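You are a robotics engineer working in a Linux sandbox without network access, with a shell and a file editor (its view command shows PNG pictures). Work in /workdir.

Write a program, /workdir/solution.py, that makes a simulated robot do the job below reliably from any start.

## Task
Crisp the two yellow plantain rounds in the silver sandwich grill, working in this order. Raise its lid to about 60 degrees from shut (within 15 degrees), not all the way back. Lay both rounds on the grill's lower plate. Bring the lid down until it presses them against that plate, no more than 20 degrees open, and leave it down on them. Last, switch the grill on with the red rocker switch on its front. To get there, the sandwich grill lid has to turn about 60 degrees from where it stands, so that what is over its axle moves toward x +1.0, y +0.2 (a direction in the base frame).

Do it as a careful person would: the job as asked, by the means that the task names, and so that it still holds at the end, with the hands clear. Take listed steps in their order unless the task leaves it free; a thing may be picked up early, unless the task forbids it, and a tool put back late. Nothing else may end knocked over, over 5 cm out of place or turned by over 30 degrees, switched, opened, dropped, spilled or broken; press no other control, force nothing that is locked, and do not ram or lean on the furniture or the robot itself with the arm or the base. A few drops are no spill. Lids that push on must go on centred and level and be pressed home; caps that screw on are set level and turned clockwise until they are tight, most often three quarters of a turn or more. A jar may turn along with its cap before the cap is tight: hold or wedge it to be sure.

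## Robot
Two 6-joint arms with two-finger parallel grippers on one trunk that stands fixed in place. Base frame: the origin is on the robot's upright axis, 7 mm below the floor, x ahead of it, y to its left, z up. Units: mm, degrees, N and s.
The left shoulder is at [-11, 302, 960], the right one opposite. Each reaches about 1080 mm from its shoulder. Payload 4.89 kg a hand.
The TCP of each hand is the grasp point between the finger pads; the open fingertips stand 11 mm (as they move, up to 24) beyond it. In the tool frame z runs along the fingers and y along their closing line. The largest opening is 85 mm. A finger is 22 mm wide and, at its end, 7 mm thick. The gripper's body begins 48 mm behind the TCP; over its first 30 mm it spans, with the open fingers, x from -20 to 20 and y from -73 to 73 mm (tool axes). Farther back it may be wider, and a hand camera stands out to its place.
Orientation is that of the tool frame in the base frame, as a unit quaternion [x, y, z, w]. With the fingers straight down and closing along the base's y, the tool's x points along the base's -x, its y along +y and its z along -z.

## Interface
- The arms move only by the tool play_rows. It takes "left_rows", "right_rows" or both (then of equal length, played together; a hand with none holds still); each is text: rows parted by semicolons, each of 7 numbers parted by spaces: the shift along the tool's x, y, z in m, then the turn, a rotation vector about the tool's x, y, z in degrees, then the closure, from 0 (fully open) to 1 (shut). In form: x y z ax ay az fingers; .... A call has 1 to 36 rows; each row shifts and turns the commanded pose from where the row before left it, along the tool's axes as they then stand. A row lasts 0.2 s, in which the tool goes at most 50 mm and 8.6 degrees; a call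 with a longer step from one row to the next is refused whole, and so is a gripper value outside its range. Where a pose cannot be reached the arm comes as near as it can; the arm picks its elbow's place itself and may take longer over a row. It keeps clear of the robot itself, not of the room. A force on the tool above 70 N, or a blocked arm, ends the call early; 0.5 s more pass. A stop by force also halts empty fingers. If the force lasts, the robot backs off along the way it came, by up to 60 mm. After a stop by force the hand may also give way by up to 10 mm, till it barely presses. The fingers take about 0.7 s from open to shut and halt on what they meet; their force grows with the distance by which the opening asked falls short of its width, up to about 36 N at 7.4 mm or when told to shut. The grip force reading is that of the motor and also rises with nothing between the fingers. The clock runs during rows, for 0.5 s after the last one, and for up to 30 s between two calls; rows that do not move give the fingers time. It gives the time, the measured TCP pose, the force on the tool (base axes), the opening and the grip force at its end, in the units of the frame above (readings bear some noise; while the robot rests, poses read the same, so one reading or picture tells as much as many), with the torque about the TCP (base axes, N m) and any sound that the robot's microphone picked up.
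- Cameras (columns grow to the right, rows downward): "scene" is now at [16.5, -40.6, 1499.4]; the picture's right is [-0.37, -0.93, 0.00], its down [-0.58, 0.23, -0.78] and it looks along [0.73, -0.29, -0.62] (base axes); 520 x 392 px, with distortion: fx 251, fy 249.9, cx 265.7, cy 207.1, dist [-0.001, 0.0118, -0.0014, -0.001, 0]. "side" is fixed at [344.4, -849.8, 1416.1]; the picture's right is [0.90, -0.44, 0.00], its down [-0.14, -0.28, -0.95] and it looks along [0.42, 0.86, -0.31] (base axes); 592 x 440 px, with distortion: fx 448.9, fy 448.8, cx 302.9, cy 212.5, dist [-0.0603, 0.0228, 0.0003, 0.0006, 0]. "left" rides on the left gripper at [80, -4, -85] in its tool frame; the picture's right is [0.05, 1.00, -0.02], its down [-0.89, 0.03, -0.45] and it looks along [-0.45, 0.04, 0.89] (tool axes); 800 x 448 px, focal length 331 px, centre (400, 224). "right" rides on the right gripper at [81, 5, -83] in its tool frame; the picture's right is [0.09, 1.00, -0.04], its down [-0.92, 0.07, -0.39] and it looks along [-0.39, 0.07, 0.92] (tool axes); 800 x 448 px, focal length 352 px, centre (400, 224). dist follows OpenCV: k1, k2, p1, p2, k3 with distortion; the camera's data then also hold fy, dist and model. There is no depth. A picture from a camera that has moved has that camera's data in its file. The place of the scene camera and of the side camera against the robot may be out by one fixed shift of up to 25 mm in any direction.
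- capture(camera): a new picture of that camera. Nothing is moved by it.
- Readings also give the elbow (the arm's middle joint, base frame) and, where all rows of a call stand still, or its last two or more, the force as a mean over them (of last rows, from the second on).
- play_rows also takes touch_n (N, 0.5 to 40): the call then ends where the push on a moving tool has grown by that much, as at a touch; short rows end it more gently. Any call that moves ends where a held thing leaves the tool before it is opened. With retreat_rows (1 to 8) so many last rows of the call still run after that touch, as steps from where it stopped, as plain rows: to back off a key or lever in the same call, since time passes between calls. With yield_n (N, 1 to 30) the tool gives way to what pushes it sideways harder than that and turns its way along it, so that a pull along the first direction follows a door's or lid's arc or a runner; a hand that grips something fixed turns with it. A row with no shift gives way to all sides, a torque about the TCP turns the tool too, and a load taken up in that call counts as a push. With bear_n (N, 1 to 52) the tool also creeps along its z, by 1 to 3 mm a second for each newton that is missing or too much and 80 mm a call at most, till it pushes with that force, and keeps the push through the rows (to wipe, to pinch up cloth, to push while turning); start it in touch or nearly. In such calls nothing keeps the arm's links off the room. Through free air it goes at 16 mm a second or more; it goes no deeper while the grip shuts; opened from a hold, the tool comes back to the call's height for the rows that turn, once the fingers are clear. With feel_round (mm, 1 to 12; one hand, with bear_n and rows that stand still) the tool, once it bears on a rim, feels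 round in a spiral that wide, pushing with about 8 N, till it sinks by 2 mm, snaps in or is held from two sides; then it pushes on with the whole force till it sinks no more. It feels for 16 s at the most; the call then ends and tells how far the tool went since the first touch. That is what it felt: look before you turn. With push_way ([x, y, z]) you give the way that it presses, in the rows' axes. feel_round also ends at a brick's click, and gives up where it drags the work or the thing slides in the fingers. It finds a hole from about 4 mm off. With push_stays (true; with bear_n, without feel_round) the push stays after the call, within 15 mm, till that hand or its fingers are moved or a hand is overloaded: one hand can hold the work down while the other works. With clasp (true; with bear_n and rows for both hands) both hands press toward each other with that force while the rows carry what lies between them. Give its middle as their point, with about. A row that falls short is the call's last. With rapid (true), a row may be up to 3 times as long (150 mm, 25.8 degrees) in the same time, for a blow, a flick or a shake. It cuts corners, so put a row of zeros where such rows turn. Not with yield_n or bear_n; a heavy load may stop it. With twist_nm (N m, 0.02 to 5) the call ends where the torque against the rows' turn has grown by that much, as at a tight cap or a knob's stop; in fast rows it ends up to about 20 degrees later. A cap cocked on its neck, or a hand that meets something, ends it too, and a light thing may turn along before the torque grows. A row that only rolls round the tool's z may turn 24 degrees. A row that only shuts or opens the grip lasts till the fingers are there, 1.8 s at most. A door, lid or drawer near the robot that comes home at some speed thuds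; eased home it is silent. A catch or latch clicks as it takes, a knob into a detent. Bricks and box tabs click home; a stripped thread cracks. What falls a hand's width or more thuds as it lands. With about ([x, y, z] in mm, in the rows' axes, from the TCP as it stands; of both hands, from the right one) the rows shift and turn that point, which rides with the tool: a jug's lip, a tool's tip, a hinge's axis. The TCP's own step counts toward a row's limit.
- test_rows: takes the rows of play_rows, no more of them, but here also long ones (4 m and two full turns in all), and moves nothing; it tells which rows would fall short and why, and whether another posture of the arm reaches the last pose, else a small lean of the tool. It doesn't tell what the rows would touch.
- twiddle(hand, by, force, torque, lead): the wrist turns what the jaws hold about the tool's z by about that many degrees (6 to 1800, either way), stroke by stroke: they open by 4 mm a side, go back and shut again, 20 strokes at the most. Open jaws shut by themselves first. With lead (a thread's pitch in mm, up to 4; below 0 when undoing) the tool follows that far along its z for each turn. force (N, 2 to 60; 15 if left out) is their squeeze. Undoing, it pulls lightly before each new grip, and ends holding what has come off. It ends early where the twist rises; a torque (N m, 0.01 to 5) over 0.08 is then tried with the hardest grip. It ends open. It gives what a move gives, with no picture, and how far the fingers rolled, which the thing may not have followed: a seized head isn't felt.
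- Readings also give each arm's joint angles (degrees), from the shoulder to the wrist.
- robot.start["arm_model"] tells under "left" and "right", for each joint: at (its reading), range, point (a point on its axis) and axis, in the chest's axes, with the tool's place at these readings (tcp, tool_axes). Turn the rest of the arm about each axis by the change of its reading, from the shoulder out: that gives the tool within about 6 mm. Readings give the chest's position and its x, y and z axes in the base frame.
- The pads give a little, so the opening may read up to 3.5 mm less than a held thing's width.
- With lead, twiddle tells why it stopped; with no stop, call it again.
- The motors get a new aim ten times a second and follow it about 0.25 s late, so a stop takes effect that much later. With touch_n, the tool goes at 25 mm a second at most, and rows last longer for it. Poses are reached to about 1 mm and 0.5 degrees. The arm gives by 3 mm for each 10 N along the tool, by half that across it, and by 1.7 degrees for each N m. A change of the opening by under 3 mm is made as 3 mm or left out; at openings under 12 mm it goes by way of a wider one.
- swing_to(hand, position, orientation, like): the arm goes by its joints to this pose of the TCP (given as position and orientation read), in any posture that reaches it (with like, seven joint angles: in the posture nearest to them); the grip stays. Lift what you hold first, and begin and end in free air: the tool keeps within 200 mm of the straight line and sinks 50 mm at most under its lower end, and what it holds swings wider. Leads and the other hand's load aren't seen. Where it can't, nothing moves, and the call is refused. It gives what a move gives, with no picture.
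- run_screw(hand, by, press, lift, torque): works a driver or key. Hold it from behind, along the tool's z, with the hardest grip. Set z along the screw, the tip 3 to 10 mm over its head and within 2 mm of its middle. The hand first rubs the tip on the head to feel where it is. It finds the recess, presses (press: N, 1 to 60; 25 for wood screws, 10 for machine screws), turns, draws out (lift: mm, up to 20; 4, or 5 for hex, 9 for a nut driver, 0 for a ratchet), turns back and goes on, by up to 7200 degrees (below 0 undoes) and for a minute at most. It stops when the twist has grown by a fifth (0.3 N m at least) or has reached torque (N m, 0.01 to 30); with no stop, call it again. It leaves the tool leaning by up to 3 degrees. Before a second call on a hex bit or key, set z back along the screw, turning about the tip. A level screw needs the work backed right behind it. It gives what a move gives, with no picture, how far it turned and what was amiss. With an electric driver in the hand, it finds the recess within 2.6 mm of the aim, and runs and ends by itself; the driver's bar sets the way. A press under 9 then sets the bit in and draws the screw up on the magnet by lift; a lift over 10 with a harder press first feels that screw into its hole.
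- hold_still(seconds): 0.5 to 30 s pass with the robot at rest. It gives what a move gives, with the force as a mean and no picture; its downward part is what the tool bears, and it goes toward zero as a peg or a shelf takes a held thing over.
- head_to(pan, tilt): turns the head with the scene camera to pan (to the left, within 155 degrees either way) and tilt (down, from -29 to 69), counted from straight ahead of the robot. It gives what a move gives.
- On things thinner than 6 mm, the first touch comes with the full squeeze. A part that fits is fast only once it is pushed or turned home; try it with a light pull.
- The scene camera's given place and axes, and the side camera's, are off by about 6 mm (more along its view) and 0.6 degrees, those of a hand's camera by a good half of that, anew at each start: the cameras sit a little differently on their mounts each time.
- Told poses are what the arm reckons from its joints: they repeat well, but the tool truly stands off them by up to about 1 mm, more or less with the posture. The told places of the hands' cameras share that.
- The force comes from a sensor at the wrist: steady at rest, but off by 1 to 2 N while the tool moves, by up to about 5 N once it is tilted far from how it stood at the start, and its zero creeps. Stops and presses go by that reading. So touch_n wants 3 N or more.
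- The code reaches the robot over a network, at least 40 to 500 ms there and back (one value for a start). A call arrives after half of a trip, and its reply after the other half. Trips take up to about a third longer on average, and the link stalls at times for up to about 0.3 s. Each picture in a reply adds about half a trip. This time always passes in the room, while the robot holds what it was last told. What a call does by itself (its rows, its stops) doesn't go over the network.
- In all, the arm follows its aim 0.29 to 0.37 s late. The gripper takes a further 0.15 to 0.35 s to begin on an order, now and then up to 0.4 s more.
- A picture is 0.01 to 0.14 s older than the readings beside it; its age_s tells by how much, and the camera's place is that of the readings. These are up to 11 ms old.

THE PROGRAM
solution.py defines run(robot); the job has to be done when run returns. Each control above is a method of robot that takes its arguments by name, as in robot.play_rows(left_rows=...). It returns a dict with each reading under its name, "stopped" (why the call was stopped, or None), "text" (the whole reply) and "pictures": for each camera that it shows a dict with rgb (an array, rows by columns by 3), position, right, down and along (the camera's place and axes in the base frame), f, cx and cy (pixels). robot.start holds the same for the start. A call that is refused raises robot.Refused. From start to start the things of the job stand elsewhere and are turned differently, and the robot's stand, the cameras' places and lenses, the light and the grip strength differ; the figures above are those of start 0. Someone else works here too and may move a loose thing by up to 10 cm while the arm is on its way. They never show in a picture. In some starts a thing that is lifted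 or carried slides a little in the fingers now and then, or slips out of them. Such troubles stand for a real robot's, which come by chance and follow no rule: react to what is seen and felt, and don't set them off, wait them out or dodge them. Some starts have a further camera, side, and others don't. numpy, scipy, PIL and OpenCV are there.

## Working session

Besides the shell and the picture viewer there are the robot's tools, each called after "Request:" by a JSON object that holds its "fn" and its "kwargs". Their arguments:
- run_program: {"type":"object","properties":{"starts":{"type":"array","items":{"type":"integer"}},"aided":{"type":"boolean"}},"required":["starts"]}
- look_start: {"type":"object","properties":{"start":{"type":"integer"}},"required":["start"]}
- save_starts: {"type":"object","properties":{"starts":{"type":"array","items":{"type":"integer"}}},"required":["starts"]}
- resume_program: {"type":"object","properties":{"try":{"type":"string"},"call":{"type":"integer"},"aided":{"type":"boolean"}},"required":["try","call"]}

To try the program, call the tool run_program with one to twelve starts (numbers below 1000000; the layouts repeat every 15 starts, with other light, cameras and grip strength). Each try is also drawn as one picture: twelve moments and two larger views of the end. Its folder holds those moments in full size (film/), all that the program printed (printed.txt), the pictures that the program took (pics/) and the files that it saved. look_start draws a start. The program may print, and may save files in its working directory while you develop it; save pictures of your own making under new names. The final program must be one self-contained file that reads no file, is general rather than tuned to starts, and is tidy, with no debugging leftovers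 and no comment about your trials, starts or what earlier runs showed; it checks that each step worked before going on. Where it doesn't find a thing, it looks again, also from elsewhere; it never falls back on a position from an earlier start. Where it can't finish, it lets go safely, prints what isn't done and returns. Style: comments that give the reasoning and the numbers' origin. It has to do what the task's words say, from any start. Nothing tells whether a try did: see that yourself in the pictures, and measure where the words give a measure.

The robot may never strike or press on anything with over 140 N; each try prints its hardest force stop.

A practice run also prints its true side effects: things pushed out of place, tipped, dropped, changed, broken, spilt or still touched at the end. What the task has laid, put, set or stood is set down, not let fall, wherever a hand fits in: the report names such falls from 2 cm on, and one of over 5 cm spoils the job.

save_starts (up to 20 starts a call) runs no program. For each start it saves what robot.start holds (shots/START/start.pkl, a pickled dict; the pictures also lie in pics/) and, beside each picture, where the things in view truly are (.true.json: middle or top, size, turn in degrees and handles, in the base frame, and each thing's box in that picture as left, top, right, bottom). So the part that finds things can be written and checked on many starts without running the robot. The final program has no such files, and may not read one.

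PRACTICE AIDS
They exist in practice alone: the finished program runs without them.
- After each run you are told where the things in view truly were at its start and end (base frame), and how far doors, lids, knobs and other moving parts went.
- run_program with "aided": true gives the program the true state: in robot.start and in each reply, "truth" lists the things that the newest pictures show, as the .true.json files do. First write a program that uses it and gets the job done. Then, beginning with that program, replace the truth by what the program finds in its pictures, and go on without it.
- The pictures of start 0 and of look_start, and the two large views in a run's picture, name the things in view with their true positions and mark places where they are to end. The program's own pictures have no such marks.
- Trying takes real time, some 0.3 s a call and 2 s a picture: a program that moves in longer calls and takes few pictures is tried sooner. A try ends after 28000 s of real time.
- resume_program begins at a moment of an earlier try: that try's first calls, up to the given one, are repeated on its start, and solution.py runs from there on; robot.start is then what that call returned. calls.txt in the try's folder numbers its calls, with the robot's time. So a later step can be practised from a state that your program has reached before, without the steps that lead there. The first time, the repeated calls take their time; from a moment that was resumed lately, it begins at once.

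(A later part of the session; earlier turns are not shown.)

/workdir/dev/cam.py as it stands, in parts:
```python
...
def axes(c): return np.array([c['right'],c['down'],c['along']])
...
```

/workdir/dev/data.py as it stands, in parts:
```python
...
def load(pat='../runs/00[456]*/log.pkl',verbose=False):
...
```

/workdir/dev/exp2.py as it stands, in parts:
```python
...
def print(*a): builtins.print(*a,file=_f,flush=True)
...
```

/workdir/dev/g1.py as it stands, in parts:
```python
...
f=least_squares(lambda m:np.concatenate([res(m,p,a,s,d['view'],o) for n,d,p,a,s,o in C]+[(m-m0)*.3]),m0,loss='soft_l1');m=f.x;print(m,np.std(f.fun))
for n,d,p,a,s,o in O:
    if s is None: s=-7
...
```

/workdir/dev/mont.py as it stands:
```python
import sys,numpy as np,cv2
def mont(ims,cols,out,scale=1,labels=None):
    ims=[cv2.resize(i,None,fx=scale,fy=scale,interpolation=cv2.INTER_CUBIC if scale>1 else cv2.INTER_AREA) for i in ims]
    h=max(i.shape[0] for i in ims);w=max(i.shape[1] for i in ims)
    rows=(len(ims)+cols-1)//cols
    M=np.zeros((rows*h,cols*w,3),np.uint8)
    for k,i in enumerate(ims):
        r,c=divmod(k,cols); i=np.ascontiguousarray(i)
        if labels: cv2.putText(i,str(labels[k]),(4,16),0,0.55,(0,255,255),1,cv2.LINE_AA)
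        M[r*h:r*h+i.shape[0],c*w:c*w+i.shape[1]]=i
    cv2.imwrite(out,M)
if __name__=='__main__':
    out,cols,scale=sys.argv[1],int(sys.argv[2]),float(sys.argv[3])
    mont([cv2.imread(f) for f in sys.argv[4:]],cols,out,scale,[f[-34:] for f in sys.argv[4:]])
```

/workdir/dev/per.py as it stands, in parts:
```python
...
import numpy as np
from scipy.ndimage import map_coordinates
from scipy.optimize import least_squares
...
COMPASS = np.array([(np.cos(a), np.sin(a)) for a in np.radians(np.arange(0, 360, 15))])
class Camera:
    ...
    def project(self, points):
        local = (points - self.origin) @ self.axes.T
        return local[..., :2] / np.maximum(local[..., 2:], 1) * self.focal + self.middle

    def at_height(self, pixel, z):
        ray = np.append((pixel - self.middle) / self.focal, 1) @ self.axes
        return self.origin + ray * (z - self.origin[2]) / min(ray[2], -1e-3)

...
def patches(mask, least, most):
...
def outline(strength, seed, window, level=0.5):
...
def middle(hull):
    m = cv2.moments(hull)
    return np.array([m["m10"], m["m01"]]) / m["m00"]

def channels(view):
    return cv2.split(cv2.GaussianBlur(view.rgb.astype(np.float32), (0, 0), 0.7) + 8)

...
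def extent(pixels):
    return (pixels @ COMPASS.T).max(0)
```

```bash
cd /workdir/dev; sed -i 's/+m\[12\]//g; s/^for n,d,p,a,s,o in O:/E={}\nfor n,d,p,a,s,o in O:/; s/^    print(n,d\[.tag.\],d\[.hand.\],e,.*/    E.setdefault((d["tag"],d["hand"]),[]).append(np.r_[e,f.x[3]-p[3],e2,f2.x[3]-p[3],f2.x[4]-a])/' g1.py; cat >> g1.py <<'E'
for k,v in E.items(): print(k,len(v),np.median(v,0),np.std(v,0))
E
sed -i "s/if o is None: print.*/if o is None: continue/; s/'low2',//" g1.py; python3 g1.py
cat >> per.py <<'E'

def barrel(radius=18, bevel=14.5, half=13, shoulder=8.5):
    return np.array([(r * c, r * s, z) for c, s in COMPASS for r, z in ((bevel, -half), (radius, -shoulder), (radius, shoulder), (bevel, half))])

def yellow_marks(view):
    r, g, b = channels(view)
    warmth = np.log(r / b)
    redness = np.log(r / g / np.median(r / g))
    hue = (redness > 0.1) & (redness < 0.5) & (r > 40)
    floor = np.median(warmth)
    out = []
    for step in (0.3, 0.45, 0.6, 0.8, 1.0):
        mask = cv2.morphologyEx((hue & (warmth > floor + step)).astype(np.uint8), cv2.MORPH_OPEN, np.ones((5, 5), np.uint8))
        for w, seed in patches(mask, 80, 40000):
            ring = cv2.distanceTransform((~seed).astype(np.uint8), cv2.DIST_L2, 3) > 3
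            ground = np.percentile(warmth[w][ring], 60)
            contrast = np.median(warmth[w][seed]) - ground
            if contrast > 0.3:
                hull = outline(r[w] - np.exp(ground) * b[w], seed, w, 0.45)
                if hull is not None: out.append((hull, contrast, step))
    return out
E
cat > r1.py <<'E'
from data import *
import time,sys
D=load();B=barrel()
def fit(v,h,z):
    e=extent(h);c=v.at_height(middle(h),z)
    f=least_squares(lambda x:extent(v.project(np.r_[x[:2],z]+B*x[2]))-e,[c[0],c[1],1])
    c=np.r_[f.x[:2],z];mm=(c-v.origin)@v.axes[2]/v.focal
    return c,f.x[2],np.std(f.fun)*mm
E={};T=[];OBS=[]
for R in D:
    for i,d in enumerate(R['shots']):
        v=d['view'];t=time.time();Y=yellow_marks(v);T.append(time.time()-t)
        used=set()
        for x in d['truth']:
            if 'round' not in x['name']: continue
            c=np.array(x['centre']);uv=v.project(c)
            k=[j for j,y in enumerate(Y) if np.linalg.norm(middle(y[0])-uv)<20*v.focal/((c-v.origin)@v.axes[2])];used|=set(k)
            px=v.project(c+B)
            if not k:
                if (px.min()>2) and px[:,0].max()<797 and px[:,1].max()<290 and not d['tag'].startswith(('front','low')): print('MISS',R['name'],i,d['tag'],d['hand'],uv)
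                continue
            F=[fit(v,Y[j][0],c[2]) for j in k];j=np.argmin([f[2] for f in F]);f=F[j]
            E.setdefault((d['tag'],d['hand']),[]).append(np.r_[f[0][:2]-c[:2],f[1],f[2],Y[k[j]][1]])
            if np.linalg.norm(f[0]-c)>4 or f[2]>1: print('BAD',R['name'],i,d['tag'],d['hand'],uv,f[0]-c,np.round(f[1:],2),x['tilt'])
            else: OBS.append((v,c,extent(Y[k[j]][0]),d['tag'],x['size']))
        for j,y in enumerate(Y):
            if j not in used:
                f=fit(v,y[0],R['P'][2]-62)
                if .6<f[1]<1.5 and f[2]<3: print('FALSE',R['name'],i,d['tag'],d['hand'],middle(y[0]),f[0],np.round(f[1:],2),np.round(y[1:],2))
for k,v in E.items(): print(k,len(v),np.median(v,0),np.std(v,0),np.min(v,0)[-1].round(2))
print(np.mean(T))
f=least_squares(lambda m:np.concatenate([extent(v.project(c+barrel(*m)))-e for v,c,e,t,s in OBS if t in('over','down','laid','plate')]),[18,14.5,13,8.5],loss='soft_l1');print(f.x)
E
python3 r1.py
```

```text
[-212.8  -210.6    69.49    5.46   18.47   -3.72   -0.05    7.02    8.78  -84.72  -45.16    1.33    0.3 ] 1.0282123268573466
('survey', 'right') 13 [-3.94 -0.34  1.39  0.03 -3.13 -0.25 -0.41  0.53  0.43] [2.32 0.68 2.44 0.67 2.93 0.74 3.57 0.98 0.26]
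('survey', 'left') 8 [-5.04  4.2   5.26 -0.56 -4.57  3.99  5.34 -0.63 -0.15] [14.93 11.42 11.21  0.73 12.25  8.9   9.75  0.85  0.5 ]
('look', 'right') 15 [ 0.3   0.07 -0.33 -0.33  1.37  1.03 -1.34  0.05  0.29] [0.68 0.62 0.68 0.16 0.91 0.72 0.87 0.26 0.11]
('front', 'right') 14 [-0.05  0.04  0.33  0.07 -0.05 -0.12  0.36  0.05  0.06] [0.59 0.57 0.8  0.2  0.59 0.65 1.07 0.27 0.1 ]
('front2', 'right') 6 [-0.15 -0.26 -0.24  0.35 -0.17 -0.32 -0.36  0.34  0.04] [0.74 0.55 0.81 0.14 0.74 0.62 1.07 0.16 0.08]
('front3', 'right') 14 [-0.32 -0.09  0.24  0.44 -0.34  0.    0.73  0.21 -0.13] [0.67 0.61 0.74 0.26 0.65 0.65 0.9  0.3  0.09]
BAD 004_start3 10 down right [373.5  308.17] [-4.91  1.16  0.  ] [0.92 0.56] 0
BAD 004_start3 11 held right [370.76 308.01] [-7.38  2.19  0.  ] [0.81 0.67] 0
BAD 004_start3 12 above right [372.74 307.06] [-2.89 -2.83  0.  ] [0.86 1.36] 0
BAD 004_start3 18 held right [345.11 428.7 ] [ 7.88 10.92  0.  ] [0.67 3.04] 0
BAD 004_start3 18 held right [372.46 302.64] [-11.2   -4.87   0.  ] [0.55 2.29] 0
BAD 004_start3 19 above right [371.19 300.22] [41.26 34.88  0.  ] [0.3  1.19] 0
BAD 004_start3 20 laid right [365.56 203.66] [-1.78 -1.33  0.  ] [0.75 3.21] 0
BAD 004_start3 21 plate right [324.35 246.77] [-1.47 -0.61  0.  ] [0.74 3.09] 0
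BAD 004_start3 22 plate left [ 36.13 213.84] [-1.26 -1.45  0.  ] [0.74 2.9 ] 0
BAD 004_start3 23 half left [351.67 140.5 ] [-5.87  1.71  0.  ] [0.81 2.35] 0
BAD 004_start3 24 rest left [408.59  57.3 ] [-30.15  10.27   0.  ] [0.24 1.73] 0
MISS 004_start3 24 rest left [407.37 151.71]
MISS 004_start3 25 rest2 left [418.75  91.07]
MISS 004_start3 26 look2 right [468.59 231.23]
BAD 004_start3 26 look2 right [407.84 227.07] [-20.63 -10.7    0.  ] [0.44 1.95] 0
BAD 004_start3 27 sw_side0 right [344.06 356.46] [ -8.33 -13.15   0.  ] [0.77 1.18] 0
BAD 004_start3 27 sw_side0 right [292.7  350.13] [-12.34  -9.99   0.  ] [0.48 3.05] 0
BAD 004_start3 28 sw0 right [219.26 427.48] [33.32 35.43  0.  ] [0.79 4.07] 0
BAD 004_start3 28 sw0 right [175.56 338.93] [-92.3  -89.04   0.  ] [0.11 0.54] 0
BAD 004_start3 29 sw1 right [218.49 426.  ] [15.9  12.45  0.  ] [0.7  4.13] 1
BAD 004_start3 29 sw1 right [174.55 336.98] [38.5  37.34  0.  ] [0.44 2.63] 0
BAD 004_start3 30 sw_side1 right [342.69 357.68] [ -8.83 -12.98   0.  ] [0.77 1.18] 1
BAD 004_start3 30 sw_side1 right [290.75 351.68] [-11.39 -10.26   0.  ] [0.51 2.71] 0
MISS 004_start3 31 look3 right [467.08 231.4 ]
BAD 004_start3 31 look3 right [406.19 227.18] [-19.62  -9.41   0.  ] [0.46 1.96] 0
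BAD 005_start0 4 look left [249.57 345.45] [  9.81 -39.64   0.  ] [0.46 2.67] 0
BAD 005_start0 6 in left [238.91 397.17] [  2.14 -26.49   0.  ] [0.59 1.67] 0
BAD 005_start0 16 above right [366.7  315.05] [-1.91  0.73  0.  ] [0.89 1.51] 0
BAD 005_start0 17 laid right [376.33 213.68] [-1.22  1.2   0.  ] [0.92 1.02] 0
BAD 005_start0 18 plate right [324.68 257.36] [-1.14  1.73  0.  ] [0.91 1.06] 0
MISS 005_start0 19 half left [303.14 156.22]
MISS 005_start0 20 rest left [391.48  83.28]
MISS 005_start0 20 rest left [386.99 190.48]
BAD 005_start0 21 front2 right [415.79 281.28] [-32.84  -7.87   0.  ] [0.4  2.72] 0
BAD 005_start0 21 front2 right [324.18 275.44] [-33.9   -1.17   0.  ] [0.35 2.32] 0
BAD 005_start0 22 low2 right [420.74 283.05] [-4.92 -0.6   0.  ] [0.96 0.46] 0
BAD 005_start0 22 low2 right [319.12 276.62] [-5.3  1.3  0. ] [0.9  0.65] 0
BAD 005_start0 23 low3 right [419.98 284.51] [-6.14 -1.31  0.  ] [0.95 0.59] 0
BAD 005_start0 23 low3 right [318.26 278.13] [-4.98  1.16  0.  ] [0.91 0.51] 0
BAD 005_start0 24 front3 right [415.36 280.87] [-34.23  -8.23   0.  ] [0.36 2.41] 0
BAD 005_start1 4 look left [143.14 377.32] [2.42 5.21 0.  ] [0.9  1.82] 0
BAD 005_start1 11 above right [383.93 288.81] [-5.64 -5.1   0.  ] [0.87 0.94] 1
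BAD 005_start1 13 plate right [418.05 268.58] [-3.67 -3.    0.  ] [0.97 0.27] 0
BAD 005_start1 14 survey2 right [432.04 307.2 ] [-4.48  0.7   0.  ] [0.99 0.22] 0
BAD 005_start1 15 over right [484.93 373.07] [ 1.03 -2.92  0.  ] [0.86 1.47] 0
BAD 005_start1 16 above right [499.54 298.8 ] [-2.81 -3.6   0.  ] [0.94 0.58] 0
MISS 005_start1 19 half left [274.21  56.83]
MISS 005_start1 20 rest left [390.74  90.18]
BAD 005_start1 20 rest left [ 84.6  408.52] [0.61 7.36 0.  ] [0.75 1.2 ] 180
BAD 005_start1 22 low2 right [424.87 260.59] [-20.99  -5.15   0.  ] [0.89 0.51] 0
BAD 005_start1 23 low3 right [423.97 260.64] [-18.38  -4.51   0.  ] [0.9  0.54] 1
BAD 005_start11 20 rest left [202.1  383.83] [ 6.19 26.6   0.  ] [0.22 1.11] 0
BAD 005_start11 20 rest left [270.78 407.68] [-0.9 -5.3  0. ] [0.96 0.78] 0
BAD 005_start14 0 survey right [247.11 247.42] [-3.94  2.63  0.  ] [0.94 0.4 ] 0
BAD 005_start14 1 survey left [173.22 316.19] [-4.86  3.97  0.  ] [0.95 0.61] 0
BAD 005_start14 1 survey left [223.68 292.67] [-4.49  1.51  0.  ] [0.95 0.33] 0
BAD 005_start14 4 look left [293.56 409.79] [-1.29 11.37  0.  ] [0.89 0.39] 0
BAD 005_start14 11 above right [390.47 287.23] [-3.8  -3.19  0.  ] [0.89 0.93] 0
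BAD 005_start14 14 survey2 right [450.18 304.18] [-1.67 -7.85  0.  ] [0.79 3.18] 0
BAD 005_start14 16 above right [490.49 293.36] [-3.63 -2.71  0.  ] [0.91 0.85] 0
MISS 005_start14 19 half left [270.23 104.41]
MISS 005_start14 19 half left [304.62 203.68]
MISS 005_start14 20 rest left [380.49 139.94]
MISS 005_start14 20 rest left [383.78 234.28]
BAD 005_start14 21 front2 right [422.66 254.02] [-34.98  -9.64   0.  ] [0.42 2.67] 0
BAD 005_start14 21 front2 right [348.58 254.94] [-35.5   -1.29   0.  ] [0.42 2.65] 0
BAD 005_start14 22 low2 right [426.45 256.96] [-17.66  -5.07   0.  ] [0.9  0.44] 0
BAD 005_start14 22 low2 right [344.07 258.48] [-15.47  -0.8    0.  ] [0.93 0.51] 0
BAD 005_start14 23 low3 right [426.27 257.58] [-13.7   -3.66   0.  ] [0.91 0.47] 0
BAD 005_start14 23 low3 right [343.97 259.19] [-11.12  -0.43   0.  ] [0.95 0.39] 0
BAD 005_start14 24 front3 right [421.83 254.7 ] [-35.05  -9.99   0.  ] [0.42 2.75] 0
BAD 005_start14 24 front3 right [347.68 256.18] [-36.47  -1.44   0.  ] [0.41 2.56] 0
FALSE 005_start6 5 lookb right [578.78 264.68] [912.98 177.88 923.  ] [0.65 1.37] [0.4 0.3]
BAD 005_start6 11 above right [396.8  300.41] [0.64 1.66 0.  ] [0.94 1.19] 0
BAD 005_start6 14 survey2 right [531.15 331.92] [-5.21  2.67  0.  ] [0.92 1.67] 0
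BAD 005_start6 15 over right [469.34 407.49] [4.84 4.42 0.  ] [1.   0.52] 0
BAD 005_start6 17 laid right [513.59 251.56] [0.43 4.3  0.  ] [0.99 0.43] 0
MISS 005_start6 19 half left [280.37  67.48]
MISS 005_start6 19 half left [315.59 168.4 ]
MISS 005_start6 20 rest left [390.42 105.17]
MISS 005_start6 20 rest left [391.96 199.75]
BAD 005_start6 21 front2 right [449.25 261.96] [-31.29  -5.29   0.  ] [0.46 2.97] 0
BAD 005_start6 21 front2 right [362.7  259.89] [-31.21   0.17   0.  ] [0.49 3.15] 0
BAD 005_start6 22 low2 right [356.91 262.27] [-5.98  0.58  0.  ] [0.94 0.4 ] 0
BAD 005_start6 24 front3 right [450.68 262.19] [-31.22  -5.87   0.  ] [0.5  3.32] 0
BAD 005_start6 24 front3 right [364.19 259.95] [-31.99   0.52   0.  ] [0.49 3.14] 0
BAD 005_start9 4 look left [109.94 417.7 ] [14.18 15.15  0.  ] [0.46 1.91] 0
BAD 005_start9 14 survey2 right [404.14 161.76] [-0.73  0.61  0.  ] [0.89 1.59] 0
BAD 005_start9 15 over right [398.24 192.45] [-7.75 -2.27  0.  ] [0.66 1.19] 0
BAD 006_start0 7 held right [368.27 313.36] [-4.82 -1.18  0.  ] [0.87 0.71] 1
BAD 006_start0 9 down right [370.89 315.96] [-3.8  -1.44  0.  ] [0.89 0.69] 0
BAD 006_start0 10 held right [367.62 317.43] [-6.75 -3.25  0.  ] [0.83 0.61] 0
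BAD 006_start0 13 held right [368.11 313.76] [-3.6  -3.87  0.  ] [0.86 0.79] 0
BAD 006_start1 0 survey left [116.43 229.7 ] [-1.01  6.17  0.  ] [0.96 0.44] 0
BAD 006_start1 0 survey left [199.18 253.58] [-1.53  4.99  0.  ] [0.91 0.36] 0
BAD 006_start1 2 over right [467.95 297.25] [-7.06 -5.66  0.  ] [0.82 2.46] 0
BAD 006_start1 3 down right [382.66 298.87] [-8.89 -0.94  0.  ] [0.84 0.66] 0
BAD 006_start1 3 down right [478.15 351.23] [ 0.41 -4.59  0.  ] [0.78 2.25] 0
BAD 006_start1 4 held right [384.68 297.65] [-7.9  -1.33  0.  ] [0.83 0.67] 0
BAD 006_start1 4 held right [474.99 338.  ] [-19.36   4.81   0.  ] [0.49 2.79] 0
BAD 006_start1 6 down right [384.07 299.7 ] [-4.9  -3.05  0.  ] [0.9  0.63] 0
BAD 006_start1 6 down right [413.24 362.07] [-5.65 -1.99  0.  ] [0.93 0.31] 0
BAD 006_start1 7 held right [384.29 299.34] [-5.38 -2.64  0.  ] [0.87 0.61] 0
BAD 006_start1 7 held right [411.84 347.76] [1.79 2.95 0.  ] [0.88 1.39] 0
BAD 006_start1 9 down right [384.44 298.78] [-7.04 -2.17  0.  ] [0.88 0.74] 0
BAD 006_start1 10 held right [385.55 297.4 ] [-9.95 -2.3   0.  ] [0.78 0.71] 0
BAD 006_start1 13 held right [385.11 301.03] [-4.23 -2.93  0.  ] [0.91 0.86] 1
BAD 006_start11 3 down right [407.92 301.4 ] [-7.13  3.24  0.  ] [0.89 0.93] 0
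BAD 006_start11 3 down right [461.78 353.13] [-5.52  2.2   0.  ] [0.93 0.52] 0
BAD 006_start11 4 held right [408.16 299.4 ] [-5.13  1.87  0.  ] [0.88 0.65] 1
BAD 006_start11 4 held right [461.03 338.51] [ -7.88 -10.05   0.  ] [0.66 3.64] 0
BAD 006_start11 6 down right [409.04 301.95] [17.78  1.53  0.  ] [1.3  4.42] 0
BAD 006_start11 7 held right [408.91 301.89] [88.33  6.    0.  ] [0.57 1.73] 0
BAD 006_start11 7 held right [407.94 341.92] [18.76  3.65  0.  ] [0.71 2.17] 0
BAD 006_start11 9 down right [223.72 272.25] [-3.41  3.23  0.  ] [0.93 0.68] 0
BAD 006_start11 9 down right [409.85 301.18] [-4.16  0.94  0.  ] [0.92 0.63] 0
BAD 006_start11 12 down right [407.3 302.6] [-6.75 -0.43  0.  ] [0.89 0.66] 0
BAD 006_start11 13 held right [408.1  301.42] [-5.47  0.09  0.  ] [0.87 0.68] 1
BAD 006_start14 0 survey left [127.68 347.37] [-5.13  5.05  0.  ] [0.93 0.67] 0
BAD 006_start14 0 survey left [172.57 326.98] [-5.43  3.37  0.  ] [0.96 0.39] 0
BAD 006_start14 1 survey right [248.84 247.38] [-3.39  2.25  0.  ] [0.95 0.47] 0
BAD 006_start14 3 down right [392.28 290.18] [-5.28  1.36  0.  ] [0.9  0.78] 0
BAD 006_start14 4 held right [391.4  290.66] [-8.07  1.58  0.  ] [0.82 0.7 ] 1
BAD 006_start14 6 down right [392.99 289.25] [-7.09 -0.56  0.  ] [0.86 0.76] 0
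BAD 006_start14 6 down right [724.75 274.94] [-2.68 -4.51  0.  ] [0.93 0.64] 0
BAD 006_start14 7 held right [391.61 288.84] [-6.01 -0.71  0.  ] [0.86 0.7 ] 0
BAD 006_start14 7 held right [713.13 258.84] [-2.21 -3.48  0.  ] [0.94 0.69] 0
BAD 006_start14 8 over right [124.05 245.92] [-3.44  3.21  0.  ] [0.95 0.5 ] 0
BAD 006_start14 9 down right [ 80.52 316.91] [-5.43  4.96  0.  ] [0.93 0.5 ] 0
BAD 006_start14 9 down right [392.43 289.69] [-4.77 -0.88  0.  ] [0.91 0.52] 0
BAD 006_start14 10 held right [ 92.55 295.24] [-3.92  3.44  0.  ] [0.94 0.5 ] 0
BAD 006_start14 10 held right [390.69 287.63] [-5.78 -0.4   0.  ] [0.85 0.67] 0
BAD 006_start14 12 down right [392.16 287.3 ] [-5.36 -2.32  0.  ] [0.89 0.88] 0
BAD 006_start14 13 held right [392.22 285.9 ] [-4.85 -1.88  0.  ] [0.87 0.7 ] 0
BAD 006_start2 0 survey left [149.03 231.39] [-3.83  3.38  0.  ] [0.97 0.58] 0
BAD 006_start2 4 held right [383.42 304.57] [-4.5  -2.96  0.  ] [0.81 0.83] 0
BAD 006_start2 10 held right [381.9  304.92] [-2.82 -0.71  0.  ] [0.88 1.08] 1
BAD 006_start2 11 over right [634.72 294.99] [-2.99 -4.07  0.  ] [0.86 0.67] 0
BAD 006_start2 12 down right [668.18 367.39] [-3.66 -8.6   0.  ] [0.97 1.67] 0
BAD 006_start4 0 survey left [240.84 269.12] [-2.17  4.8   0.  ] [0.96 0.49] 0
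BAD 006_start4 0 survey left [ 84.61 231.87] [-0.85  6.97  0.  ] [0.91 0.27] 0
BAD 006_start4 7 held right [387.95 288.4 ] [-3.08 -1.26  0.  ] [0.86 1.16] 0
BAD 006_start4 8 over right [649.41 307.68] [-3.94 -2.51  0.  ] [0.86 0.65] 0
BAD 006_start4 9 down right [672.74 358.77] [-4.17 -2.75  0.  ] [0.9  0.67] 0
BAD 006_start4 10 held right [648.23 308.3 ] [-4.46 -2.98  0.  ] [0.84 0.56] 0
BAD 006_start4 10 held right [387.65 201.75] [-5.5  0.2  0. ] [0.73 1.48] 0
BAD 006_start4 11 over right [542.49 324.41] [-17.99  -5.58   0.  ] [0.51 2.56] 0
BAD 006_start4 11 over right [393.04 200.89] [-6.28 -1.03  0.  ] [0.72 1.14] 0
BAD 006_start4 12 down right [390.48 287.  ] [-8.4  -2.04  0.  ] [0.7  0.92] 0
BAD 006_start4 13 held right [549.9  356.84] [-24.12 -22.02   0.  ] [0.73 1.91] 0
BAD 006_start4 13 held right [391.95 263.03] [-7.34 -1.85  0.  ] [0.73 1.02] 0
BAD 006_start5 4 held right [393.89 308.71] [-3.74 -1.58  0.  ] [0.8  0.86] 1
BAD 006_start5 6 down right [391.73 308.87] [-4.39 -2.89  0.  ] [0.79 0.69] 0
BAD 006_start5 7 held right [392.6  310.28] [-5.38 -4.15  0.  ] [0.79 0.76] 0
BAD 006_start5 10 held right [393.29 305.36] [-2.65 -3.45  0.  ] [0.78 0.66] 1
BAD 006_start5 11 over right [394.34 229.47] [-0.78 -1.66  0.  ] [0.88 1.  ] 0
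BAD 006_start5 12 down right [390.38 307.52] [-2.08 -3.64  0.  ] [0.83 0.65] 0
BAD 006_start5 13 held right [394.24 307.39] [-1.2  -4.08  0.  ] [0.8  0.93] 0
BAD 006_start5 15 look right [377.65  86.03] [-0.82 -0.16  0.  ] [0.95 1.08] 0
BAD 006_start5 15 look right [740.99 142.75] [-0.3  -2.67  0.  ] [0.85 1.02] 0
BAD 006_start9 0 survey left [192.51 245.73] [-3.7   2.51  0.  ] [0.92 0.4 ] 0
BAD 006_start9 2 over right [400.16 218.  ] [-3.14 -1.32  0.  ] [0.89 1.5 ] 0
BAD 006_start9 3 down right [396.15 293.71] [-4.66 -2.3   0.  ] [0.84 1.2 ] 0
BAD 006_start9 3 down right [370.17 336.56] [6.53 1.36 0.  ] [0.9  1.73] 0
BAD 006_start9 4 held right [396.22 296.  ] [-8.34 -2.15  0.  ] [0.78 0.66] 0
BAD 006_start9 4 held right [371.52 320.22] [31.37  7.43  0.  ] [0.45 1.39] 0
BAD 006_start9 6 down right [394.98 293.98] [ 4.01 -2.69  0.  ] [1.   3.04] 0
BAD 006_start9 6 down right [332.12 330.38] [-20.02  -3.33   0.  ] [1.1  3.58] 0
BAD 006_start9 7 held right [398.2  293.83] [3.91 0.46 0.  ] [1.01 2.07] 0
BAD 006_start9 7 held right [336.27 314.29] [ -3.71 -16.5    0.  ] [0.44 3.27] 0
BAD 006_start9 9 down right [397.39 294.69] [-3.77 -1.5   0.  ] [0.89 0.9 ] 0
BAD 006_start9 10 held right [396.48 294.82] [-6.94 -1.52  0.  ] [0.8  0.63] 1
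('survey', 'right') 30 [-1.7   0.9   0.98  0.45  0.8 ] [1.02 0.82 0.01 0.1  0.13] 0.56
('survey', 'left') 30 [-1.45  1.93  0.96  0.43  0.82] [1.57 1.88 0.03 0.12 0.12] 0.63
('look', 'right') 6 [-0.89 -0.37  0.95  0.8   0.89] [0.63 0.91 0.04 0.21 0.1 ] 0.71
('look', 'left') 6 [1.32 3.13 0.9  1.18 0.88] [ 5.8  18.04  0.22  0.89  0.24] 0.41
('near', 'left') 1 [-0.44  1.1   0.97  0.59  0.97] [0. 0. 0. 0. 0.] 0.97
('in', 'right') 1 [-0.59 -0.59  0.97  0.48  0.98] [0. 0. 0. 0. 0.] 0.98
('survey2', 'right') 26 [-2.05  1.06  0.98  0.49  0.82] [1.08 1.84 0.04 0.61 0.15] 0.61
('over', 'right') 71 [-1.57 -0.14  0.97  0.47  0.82] [2.59 1.62 0.08 0.41 0.16] 0.32
('down', 'right') 47 [-3.42 -1.27  0.92  0.69  0.89] [4.83 2.27 0.08 0.8  0.16] 0.52
('held', 'right') 50 [-3.86 -1.13  0.84  0.77  0.93] [14.96  5.    0.13  0.77  0.21] 0.35
('above', 'right') 15 [-1.91  0.28  0.92  0.94  1.23] [10.91  9.23  0.16  0.31  0.22] 0.47
('laid', 'right') 14 [-1.25 -0.48  0.97  0.48  1.29] [0.82 1.86 0.06 0.71 0.08] 1.2
('plate', 'right') 15 [-1.47 -0.02  0.97  0.46  1.26] [0.93 1.55 0.06 0.68 0.14] 0.8
('plate', 'left') 1 [-1.26 -1.45  0.74  2.9   1.35] [0. 0. 0. 0. 0.] 1.35
('half', 'left') 2 [-3.05 -0.38  0.89  1.6   0.97] [2.82 2.09 0.08 0.74 0.28] 0.69
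('rest', 'left') 4 [-0.15  8.81  0.5   1.15  0.73] [14.16 11.36  0.32  0.34  0.1 ] 0.59
('look2', 'right') 1 [-20.63 -10.7    0.44   1.95   0.88] [0. 0. 0. 0. 0.] 0.88
('sw_side0', 'right') 2 [-10.33 -11.57   0.63   2.11   1.04] [2.   1.58 0.15 0.94 0.05] 0.99
('sw0', 'right') 2 [-29.49 -26.8    0.45   2.31   0.74] [62.81 62.24  0.34  1.76  0.43] 0.31
('sw1', 'right') 2 [27.2  24.89  0.57  3.38  0.78] [11.3  12.45  0.13  0.75  0.41] 0.36
('sw_side1', 'right') 2 [-10.11 -11.62   0.64   1.95   0.95] [1.28 1.36 0.13 0.76 0.01] 0.94
('look3', 'right') 1 [-19.62  -9.41   0.46   1.96   0.95] [0. 0. 0. 0. 0.] 0.95
('front', 'right') 3 [-1.24  0.28  0.97  0.47  0.86] [0.32 0.15 0.01 0.11 0.02] 0.82
('lookb', 'right') 1 [-1.84 -1.23  0.96  0.66  0.86] [0. 0. 0. 0. 0.] 0.86
('in', 'left') 2 [  1.01 -15.22   0.76   1.19   0.83] [ 1.13 11.27  0.17  0.48  0.03] 0.79
('front2', 'right') 7 [-32.84  -1.29   0.42   2.67   0.86] [11.37  3.83  0.19  0.75  0.11] 0.63
('low2', 'right') 8 [-5.64 -0.22  0.93  0.5   0.81] [6.93 2.53 0.03 0.08 0.06] 0.75
('low3', 'right') 8 [-5.56  0.12  0.95  0.5   0.79] [6.38 2.25 0.03 0.09 0.06] 0.73
('front3', 'right') 8 [-31.6   -0.61   0.5    2.48   0.85] [15.89  4.12  0.26  1.11  0.08] 0.62
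('slack', 'left') 1 [-0.62 -3.19  0.94  0.82  0.78] [0. 0. 0. 0. 0.] 0.78
0.011239469426233063
[16.44 17.17  8.33 10.81]
```

```bash
cd /workdir/dev; cat > r2.py <<'E'
from data import *
from mont import mont
import sys
D={R['name']:R for R in load()};B=barrel()
CASES=[('004_start3',i) for i in(10,11,19,20)]+[('005_start0',16),('005_start0',17),('005_start1',11),('005_start1',22),('005_start9',14),('005_start9',15),('006_start1',3),('006_start1',10),('006_start11',6),('006_start11',7),('006_start4',10),('006_start4',11),('006_start4',12),('006_start5',6),('006_start5',11),('006_start9',2),('006_start9',6),('006_start14',1),('006_start14',2),('006_start2',2)]
ims=[];lab=[]
for n,i in CASES:
    d=D[n]['shots'][i];v=d['view'];X=[x for x in d['truth'] if 'round' in x['name']]
    x=min(X,key=lambda x:np.linalg.norm(v.project(np.array(x['centre']))-[385,230]));c=np.array(x['centre']);uv=v.project(c)
    s=150/(30*v.focal/((c-v.origin)@v.axes[2]));M=np.array([[s,0,150-s*uv[0]],[0,s,150-s*uv[1]]])
    im=cv2.warpAffine(np.clip(v.rgb[:,:,::-1]*1.4,0,255).astype(np.uint8),M,(300,300),flags=cv2.INTER_CUBIC)
    T=lambda p:np.round((p-uv)*s+150).astype(np.int32)
    for y in yellow_marks(v): cv2.polylines(im,[T(y[0])],True,(0,255,0),1)
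    cv2.polylines(im,[cv2.convexHull(T(v.project(c+B)))],True,(255,0,255),1)
    ims.append(im);lab.append(f"{n[2:]} {i} {d['tag']} {x['size'][0]:.0f},{x['size'][1]:.0f}")
mont(ims,6,'../pics/m.png',1,lab)
E
python3 r2.py
```

```text
(no output)
```

View /workdir/pics/m.png

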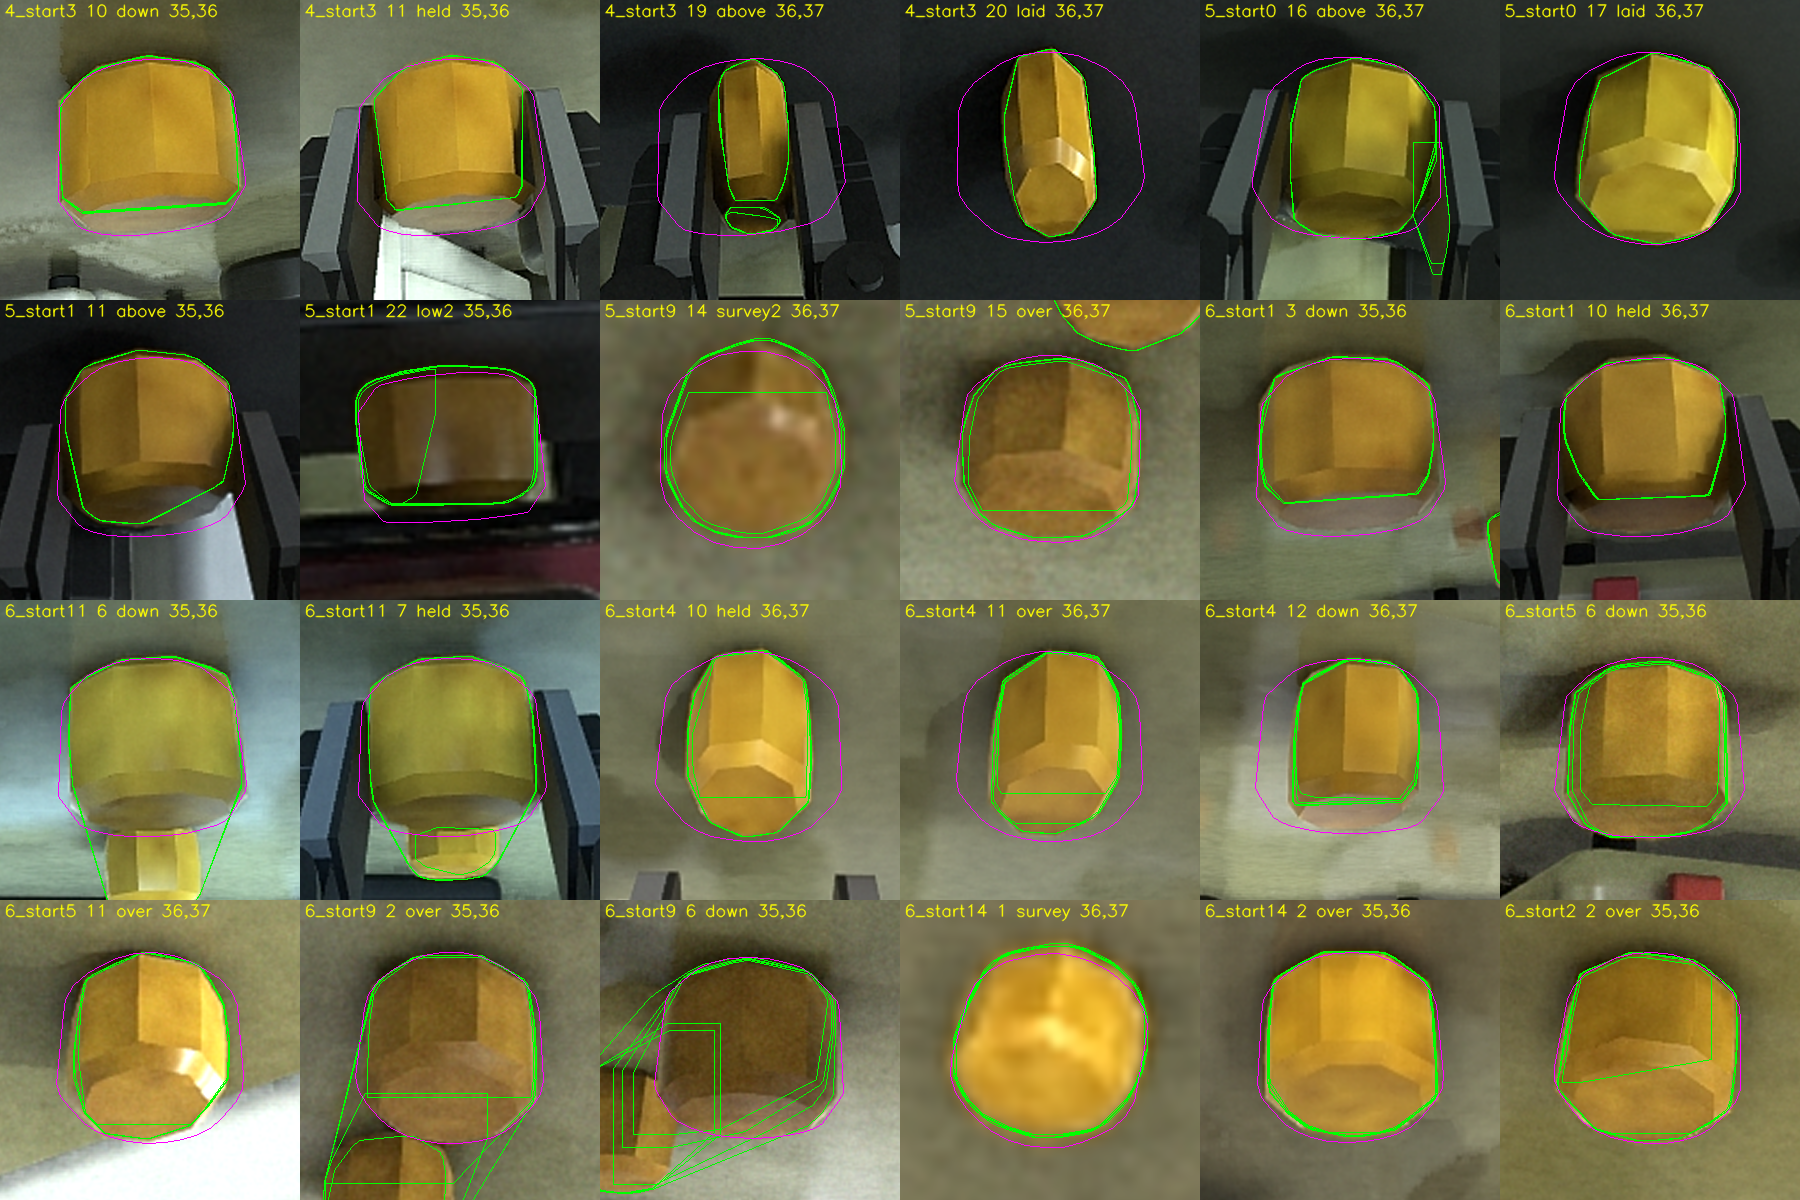

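```bash
cd /workdir/dev; python3 - <<'E'
s=open('per.py').read()
s=s[:s.index('\ndef barrel')]
s=s.replace('from scipy.ndimage import map_coordinates','from scipy.ndimage import binary_fill_holes, distance_transform_edt, map_coordinates')
s+='''
def barrel(radius=17.6, bevel=15, half=13, shoulder=9):
    return np.array([(r * c, r * s, z) for c, s in COMPASS for r, z in ((bevel, -half), (radius, -shoulder), (radius, shoulder), (bevel, half))])

def yellow_marks(view):
    r, g, b = channels(view)
    warmth = np.log(r / b)
    redness = np.log(r / g / np.median(r / g))
    hue = (redness > 0.1) & (redness < 0.5) & (r > 40)
    floor = np.median(warmth)
    out = []
    for step in (0.3, 0.45, 0.6, 0.8, 1.0):
        mask = cv2.morphologyEx((hue & (warmth > floor + step)).astype(np.uint8), cv2.MORPH_OPEN, np.ones((5, 5), np.uint8))
        for w, seed in patches(mask, 80, 40000):
            ground = np.percentile(warmth[w][distance_transform_edt(~seed) > 3], 60)
            contrast = np.median(warmth[w][seed]) - ground
            if contrast < 0.3:
                continue
            depth = distance_transform_edt(binary_fill_holes(seed))
            count, cores = cv2.connectedComponents((depth > 0.75 * depth.max()).astype(np.uint8))
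            for k in range(1, count):
                near = distance_transform_edt(cores != k) < 1.2 * depth.max() + 2
                hull = outline((r[w] - np.exp(ground) * b[w]) * near, seed & near, w, 0.4)
                if hull is not None: out.append((hull, contrast, step))
    return out

def fit_round(view, hull, guess, free, shape):
    seen = extent(hull)
    mm = (guess - view.origin) @ view.axes[2] / view.focal
    def misfit(x):
        return np.r_[(extent(view.project(guess + x[:2] @ free + shape * (1 + x[2]))) - seen) * mm, [x[2] * 10] * 4]
    fit = least_squares(misfit, np.zeros(3))
    fit = least_squares(misfit, fit.x*(1,1,0), loss="cauchy", f_scale=0.7)
    return guess + fit.x[:2] @ free, 1 + fit.x[2], np.mean(np.abs(fit.fun))
'''
open('per.py','w').write(s)
E
cat > r1.py <<'E'
from data import *
import time,sys
D=load();B=barrel()
def fit(v,h,z): return fit_round(v,h,v.at_height(middle(h),z),np.eye(3)[:2],B)
E={};T=[];OBS=[]
for R in D:
    for i,d in enumerate(R['shots']):
        if d['tag'] not in('survey','survey2','over','held','above','laid','plate','low2') or d['hand']!='right': continue
        if R['name'] in('006_start4','006_start5','006_start2') and i>3 or R['name'] in('004_start3','005_start0','005_start9','005_start11') and i>10: continue
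        v=d['view'];t=time.time();Y=yellow_marks(v);T.append(time.time()-t)
        used=set()
        for x in d['truth']:
            if 'round' not in x['name']: continue
            c=np.array(x['centre']);uv=v.project(c)
            k=[j for j,y in enumerate(Y) if np.linalg.norm(middle(y[0])-uv)<20*v.focal/((c-v.origin)@v.axes[2])];used|=set(k)
            px=v.project(c+B);inhand=np.linalg.norm(c-d['p'])<25
            if not inhand and not((px.min()>2) and px[:,0].max()<797 and px[:,1].max()<310): continue
            if not k: print('MISS',R['name'],i,d['tag'],d['hand'],uv);continue
            F=[fit_round(v,Y[j][0],c,np.array([d['R'][:,1],[0,0,1]]),B) if inhand else fit(v,Y[j][0],c[2]) for j in k];j=np.argmin([f[2] for f in F]);f=F[j]
            E.setdefault((d['tag'],inhand),[]).append(np.r_[f[0]-c,f[1],f[2],Y[k[j]][1]])
            if np.linalg.norm(f[0]-c)>4 or f[2]>.8: print('BAD',R['name'],i,d['tag'],uv.round(),f[0]-c,np.round(f[1:],2),x['tilt'])
            else: OBS.append((v,c,extent(Y[k[j]][0]),d['tag'],x['size']))
        for j,y in enumerate(Y):
            if j not in used:
                f=fit(v,y[0],R['P'][2]-62)
                if f[2]<2: print('FALSE',R['name'],i,d['tag'],d['hand'],middle(y[0]),f[0],np.round(f[1:],2),np.round(y[1:],2))
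for k,v in E.items(): print(k,len(v),np.median(v,0),np.std(v,0),np.min(v,0)[-1].round(2))
print(np.mean(T))
O=[o for o in OBS if o[3] in('over','laid','plate')]
def r(m):
    out=[]
    for v,c,e,t,s in O:
        q=extent(v.project(c+barrel(*m)))-e;out.append(q-COMPASS@(q@COMPASS)/12)
    return np.concatenate(out)
print(least_squares(r,[18,14.5,13,8.5],loss='soft_l1').x)
E
python3 r1.py | tail -40; grep -h "^grip" ../runs/006*/printed.txt | cut -c1-200
```

```text
FALSE 004_start3 0 survey right [489.36  42.45] [ 402.08 -158.6   933.  ] [0.64 1.92] [0.34 0.8 ]
FALSE 005_start1 0 survey right [426.22  94.98] [ 437.51 -226.46  916.  ] [0.88 1.43] [0.35 0.8 ]
FALSE 005_start1 0 survey right [463.13  98.54] [ 439.72 -174.2   916.  ] [0.85 1.79] [0.35 0.8 ]
FALSE 005_start1 9 survey2 right [623.32  25.47] [339.15   4.25 916.  ] [0.32 1.83] [0.42 0.45]
FALSE 005_start1 9 survey2 right [462.46  97.24] [ 438.9 -174.7  916. ] [0.87 1.8 ] [0.35 0.8 ]
BAD 005_start1 13 plate [418. 269.] [-3.72 -3.11  0.  ] [0.98 0.26] 0
BAD 005_start1 22 low2 [425. 261.] [-19.74  -4.95   0.  ] [0.91 0.58] 0
BAD 005_start14 0 survey [247. 247.] [-3.79  2.54  0.  ] [0.99 0.25] 0
BAD 005_start14 9 survey2 [247. 246.] [-3.49  2.19  0.  ] [1.   0.27] 0
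BAD 005_start14 22 low2 [426. 257.] [-15.44  -4.46   0.  ] [0.93 0.53] 0
BAD 005_start14 22 low2 [344. 258.] [-15.5  -0.8   0. ] [0.94 0.5 ] 0
BAD 005_start6 17 laid [514. 252.] [0.53 4.23 0.  ] [1.   0.29] 0
BAD 005_start6 22 low2 [357. 262.] [-11.38   0.98   0.  ] [0.9  0.83] 0
FALSE 006_start1 1 survey right [621.59  28.  ] [341.09   3.17 916.  ] [0.32 1.98] [0.37 0.3 ]
FALSE 006_start1 1 survey right [627.27  29.98] [342.14  11.74 916.  ] [0.31 1.86] [0.37 0.3 ]
BAD 006_start14 8 over [124. 246.] [-3.24  3.    0.  ] [0.96 0.41] 0
FALSE 006_start5 1 survey right [715.96  19.61] [286.25  59.42 926.  ] [0.26 1.9 ] [0.42 0.3 ]
BAD 006_start9 2 over [400. 218.] [-2.09 -0.99  0.  ] [0.93 1.52] 0
BAD 006_start9 2 over [376. 275.] [-8.98 -1.23  0.  ] [1.01 0.82] 0
('survey', np.False_) 30 [-1.77  0.81  0.    1.    0.26  0.79] [1.01 0.82 0.   0.01 0.06 0.11] 0.56
('survey2', np.False_) 17 [-2.07  1.07  0.    1.    0.23  0.83] [0.75 0.69 0.   0.01 0.06 0.11] 0.61
('over', np.False_) 42 [-1.76  0.    0.    0.98  0.29  0.83] [1.43 1.02 0.   0.01 0.21 0.14] 0.61
('above', np.True_) 5 [-0.32  0.33 -1.44  0.95  0.65  1.19] [0.45 0.47 1.65 0.01 0.04 0.08] 1.14
('laid', np.False_) 8 [-1.56 -0.9   0.    0.98  0.28  1.24] [1.06 2.26 0.   0.01 0.03 0.07] 1.2
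('plate', np.False_) 8 [-2.03 -0.95  0.    0.98  0.26  1.22] [1.29 1.84 0.   0.01 0.02 0.08] 1.17
('low2', np.False_) 5 [-15.44  -0.8    0.     0.93   0.53   0.81] [5.66 2.44 0.   0.03 0.13 0.06] 0.78
('held', np.True_) 20 [-0.05  0.37 -1.62  0.92  0.56  0.97] [0.27 0.52 0.8  0.03 0.1  0.14] 0.74
('held', np.False_) 5 [-1.83 -0.31  0.    0.98  0.29  0.88] [1.09 1.83 0.   0.02 0.09 0.14] 0.68
0.021154726394499192
[17.13 13.6  13.52  9.89]
grip 33 [[34.4, 2.8, 34.4, 3.0, ''], [34.4, 3.0, 34.4, 2.8, ''], [34.4, 2.9, 34.4, 3.4, ''], [34.4, 4.1, 34.4, 3.0, '']]
grip 33 [[34.0, 2.9, 33.6, 2.7, ''], [33.6, 2.0, 33.6, 2.4, ''], [33.6, 6.6, 33.2, 6.1, ''], [34.0, 3.8, 34.0, 3.1, '']]
grip 33 [[34.6, 3.3, 34.6, 3.6, ''], [34.6, 3.6, 34.6, 3.7, ''], [34.6, 4.3, 34.6, 3.4, ''], [34.6, 3.7, 34.6, 4.0, '']]
grip 31 [[33.6, 7.3, 33.6, 7.0, ''], [33.3, 7.2, 33.3, 7.5, ''], [33.6, 10.9, 33.6, 11.0, ''], [33.6, 9.0, 33.6, 9.2, '']]
grip 29 [[31.3, 10.2, 31.3, 10.5, ''], [31.7, 13.2, 31.7, 13.1, ''], [32.4, 18.3, 32.4, 17.0, ''], [31.7, 10.2, 31.7, 10.4, '']]
grip 27 [[29.1, 8.4, 26.9, 0.1, ' the held thing left'], [29.7, 9.9, 29.7, 10.1, ''], [26.3, 41.5, 27.2, 0.1, ' the held thing left'], [27.7, 0.0, 27.7, 0.1, '']]
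grip 25 [[29.6, 15.1, 29.6, 14.9, ''], [30.0, 15.3, 30.0, 15.1, ''], [28.8, 13.0, 28.4, 13.9, ''], [28.8, 13.1, 28.8, 12.3, '']]
grip 30 [[32.9, 7.9, 32.9, 7.9, ''], [32.9, 8.5, 32.9, 10.1, ''], [32.9, 9.4, 32.9, 9.2, ''], [32.9, 10.6, 32.9, 10.9, '']]
```

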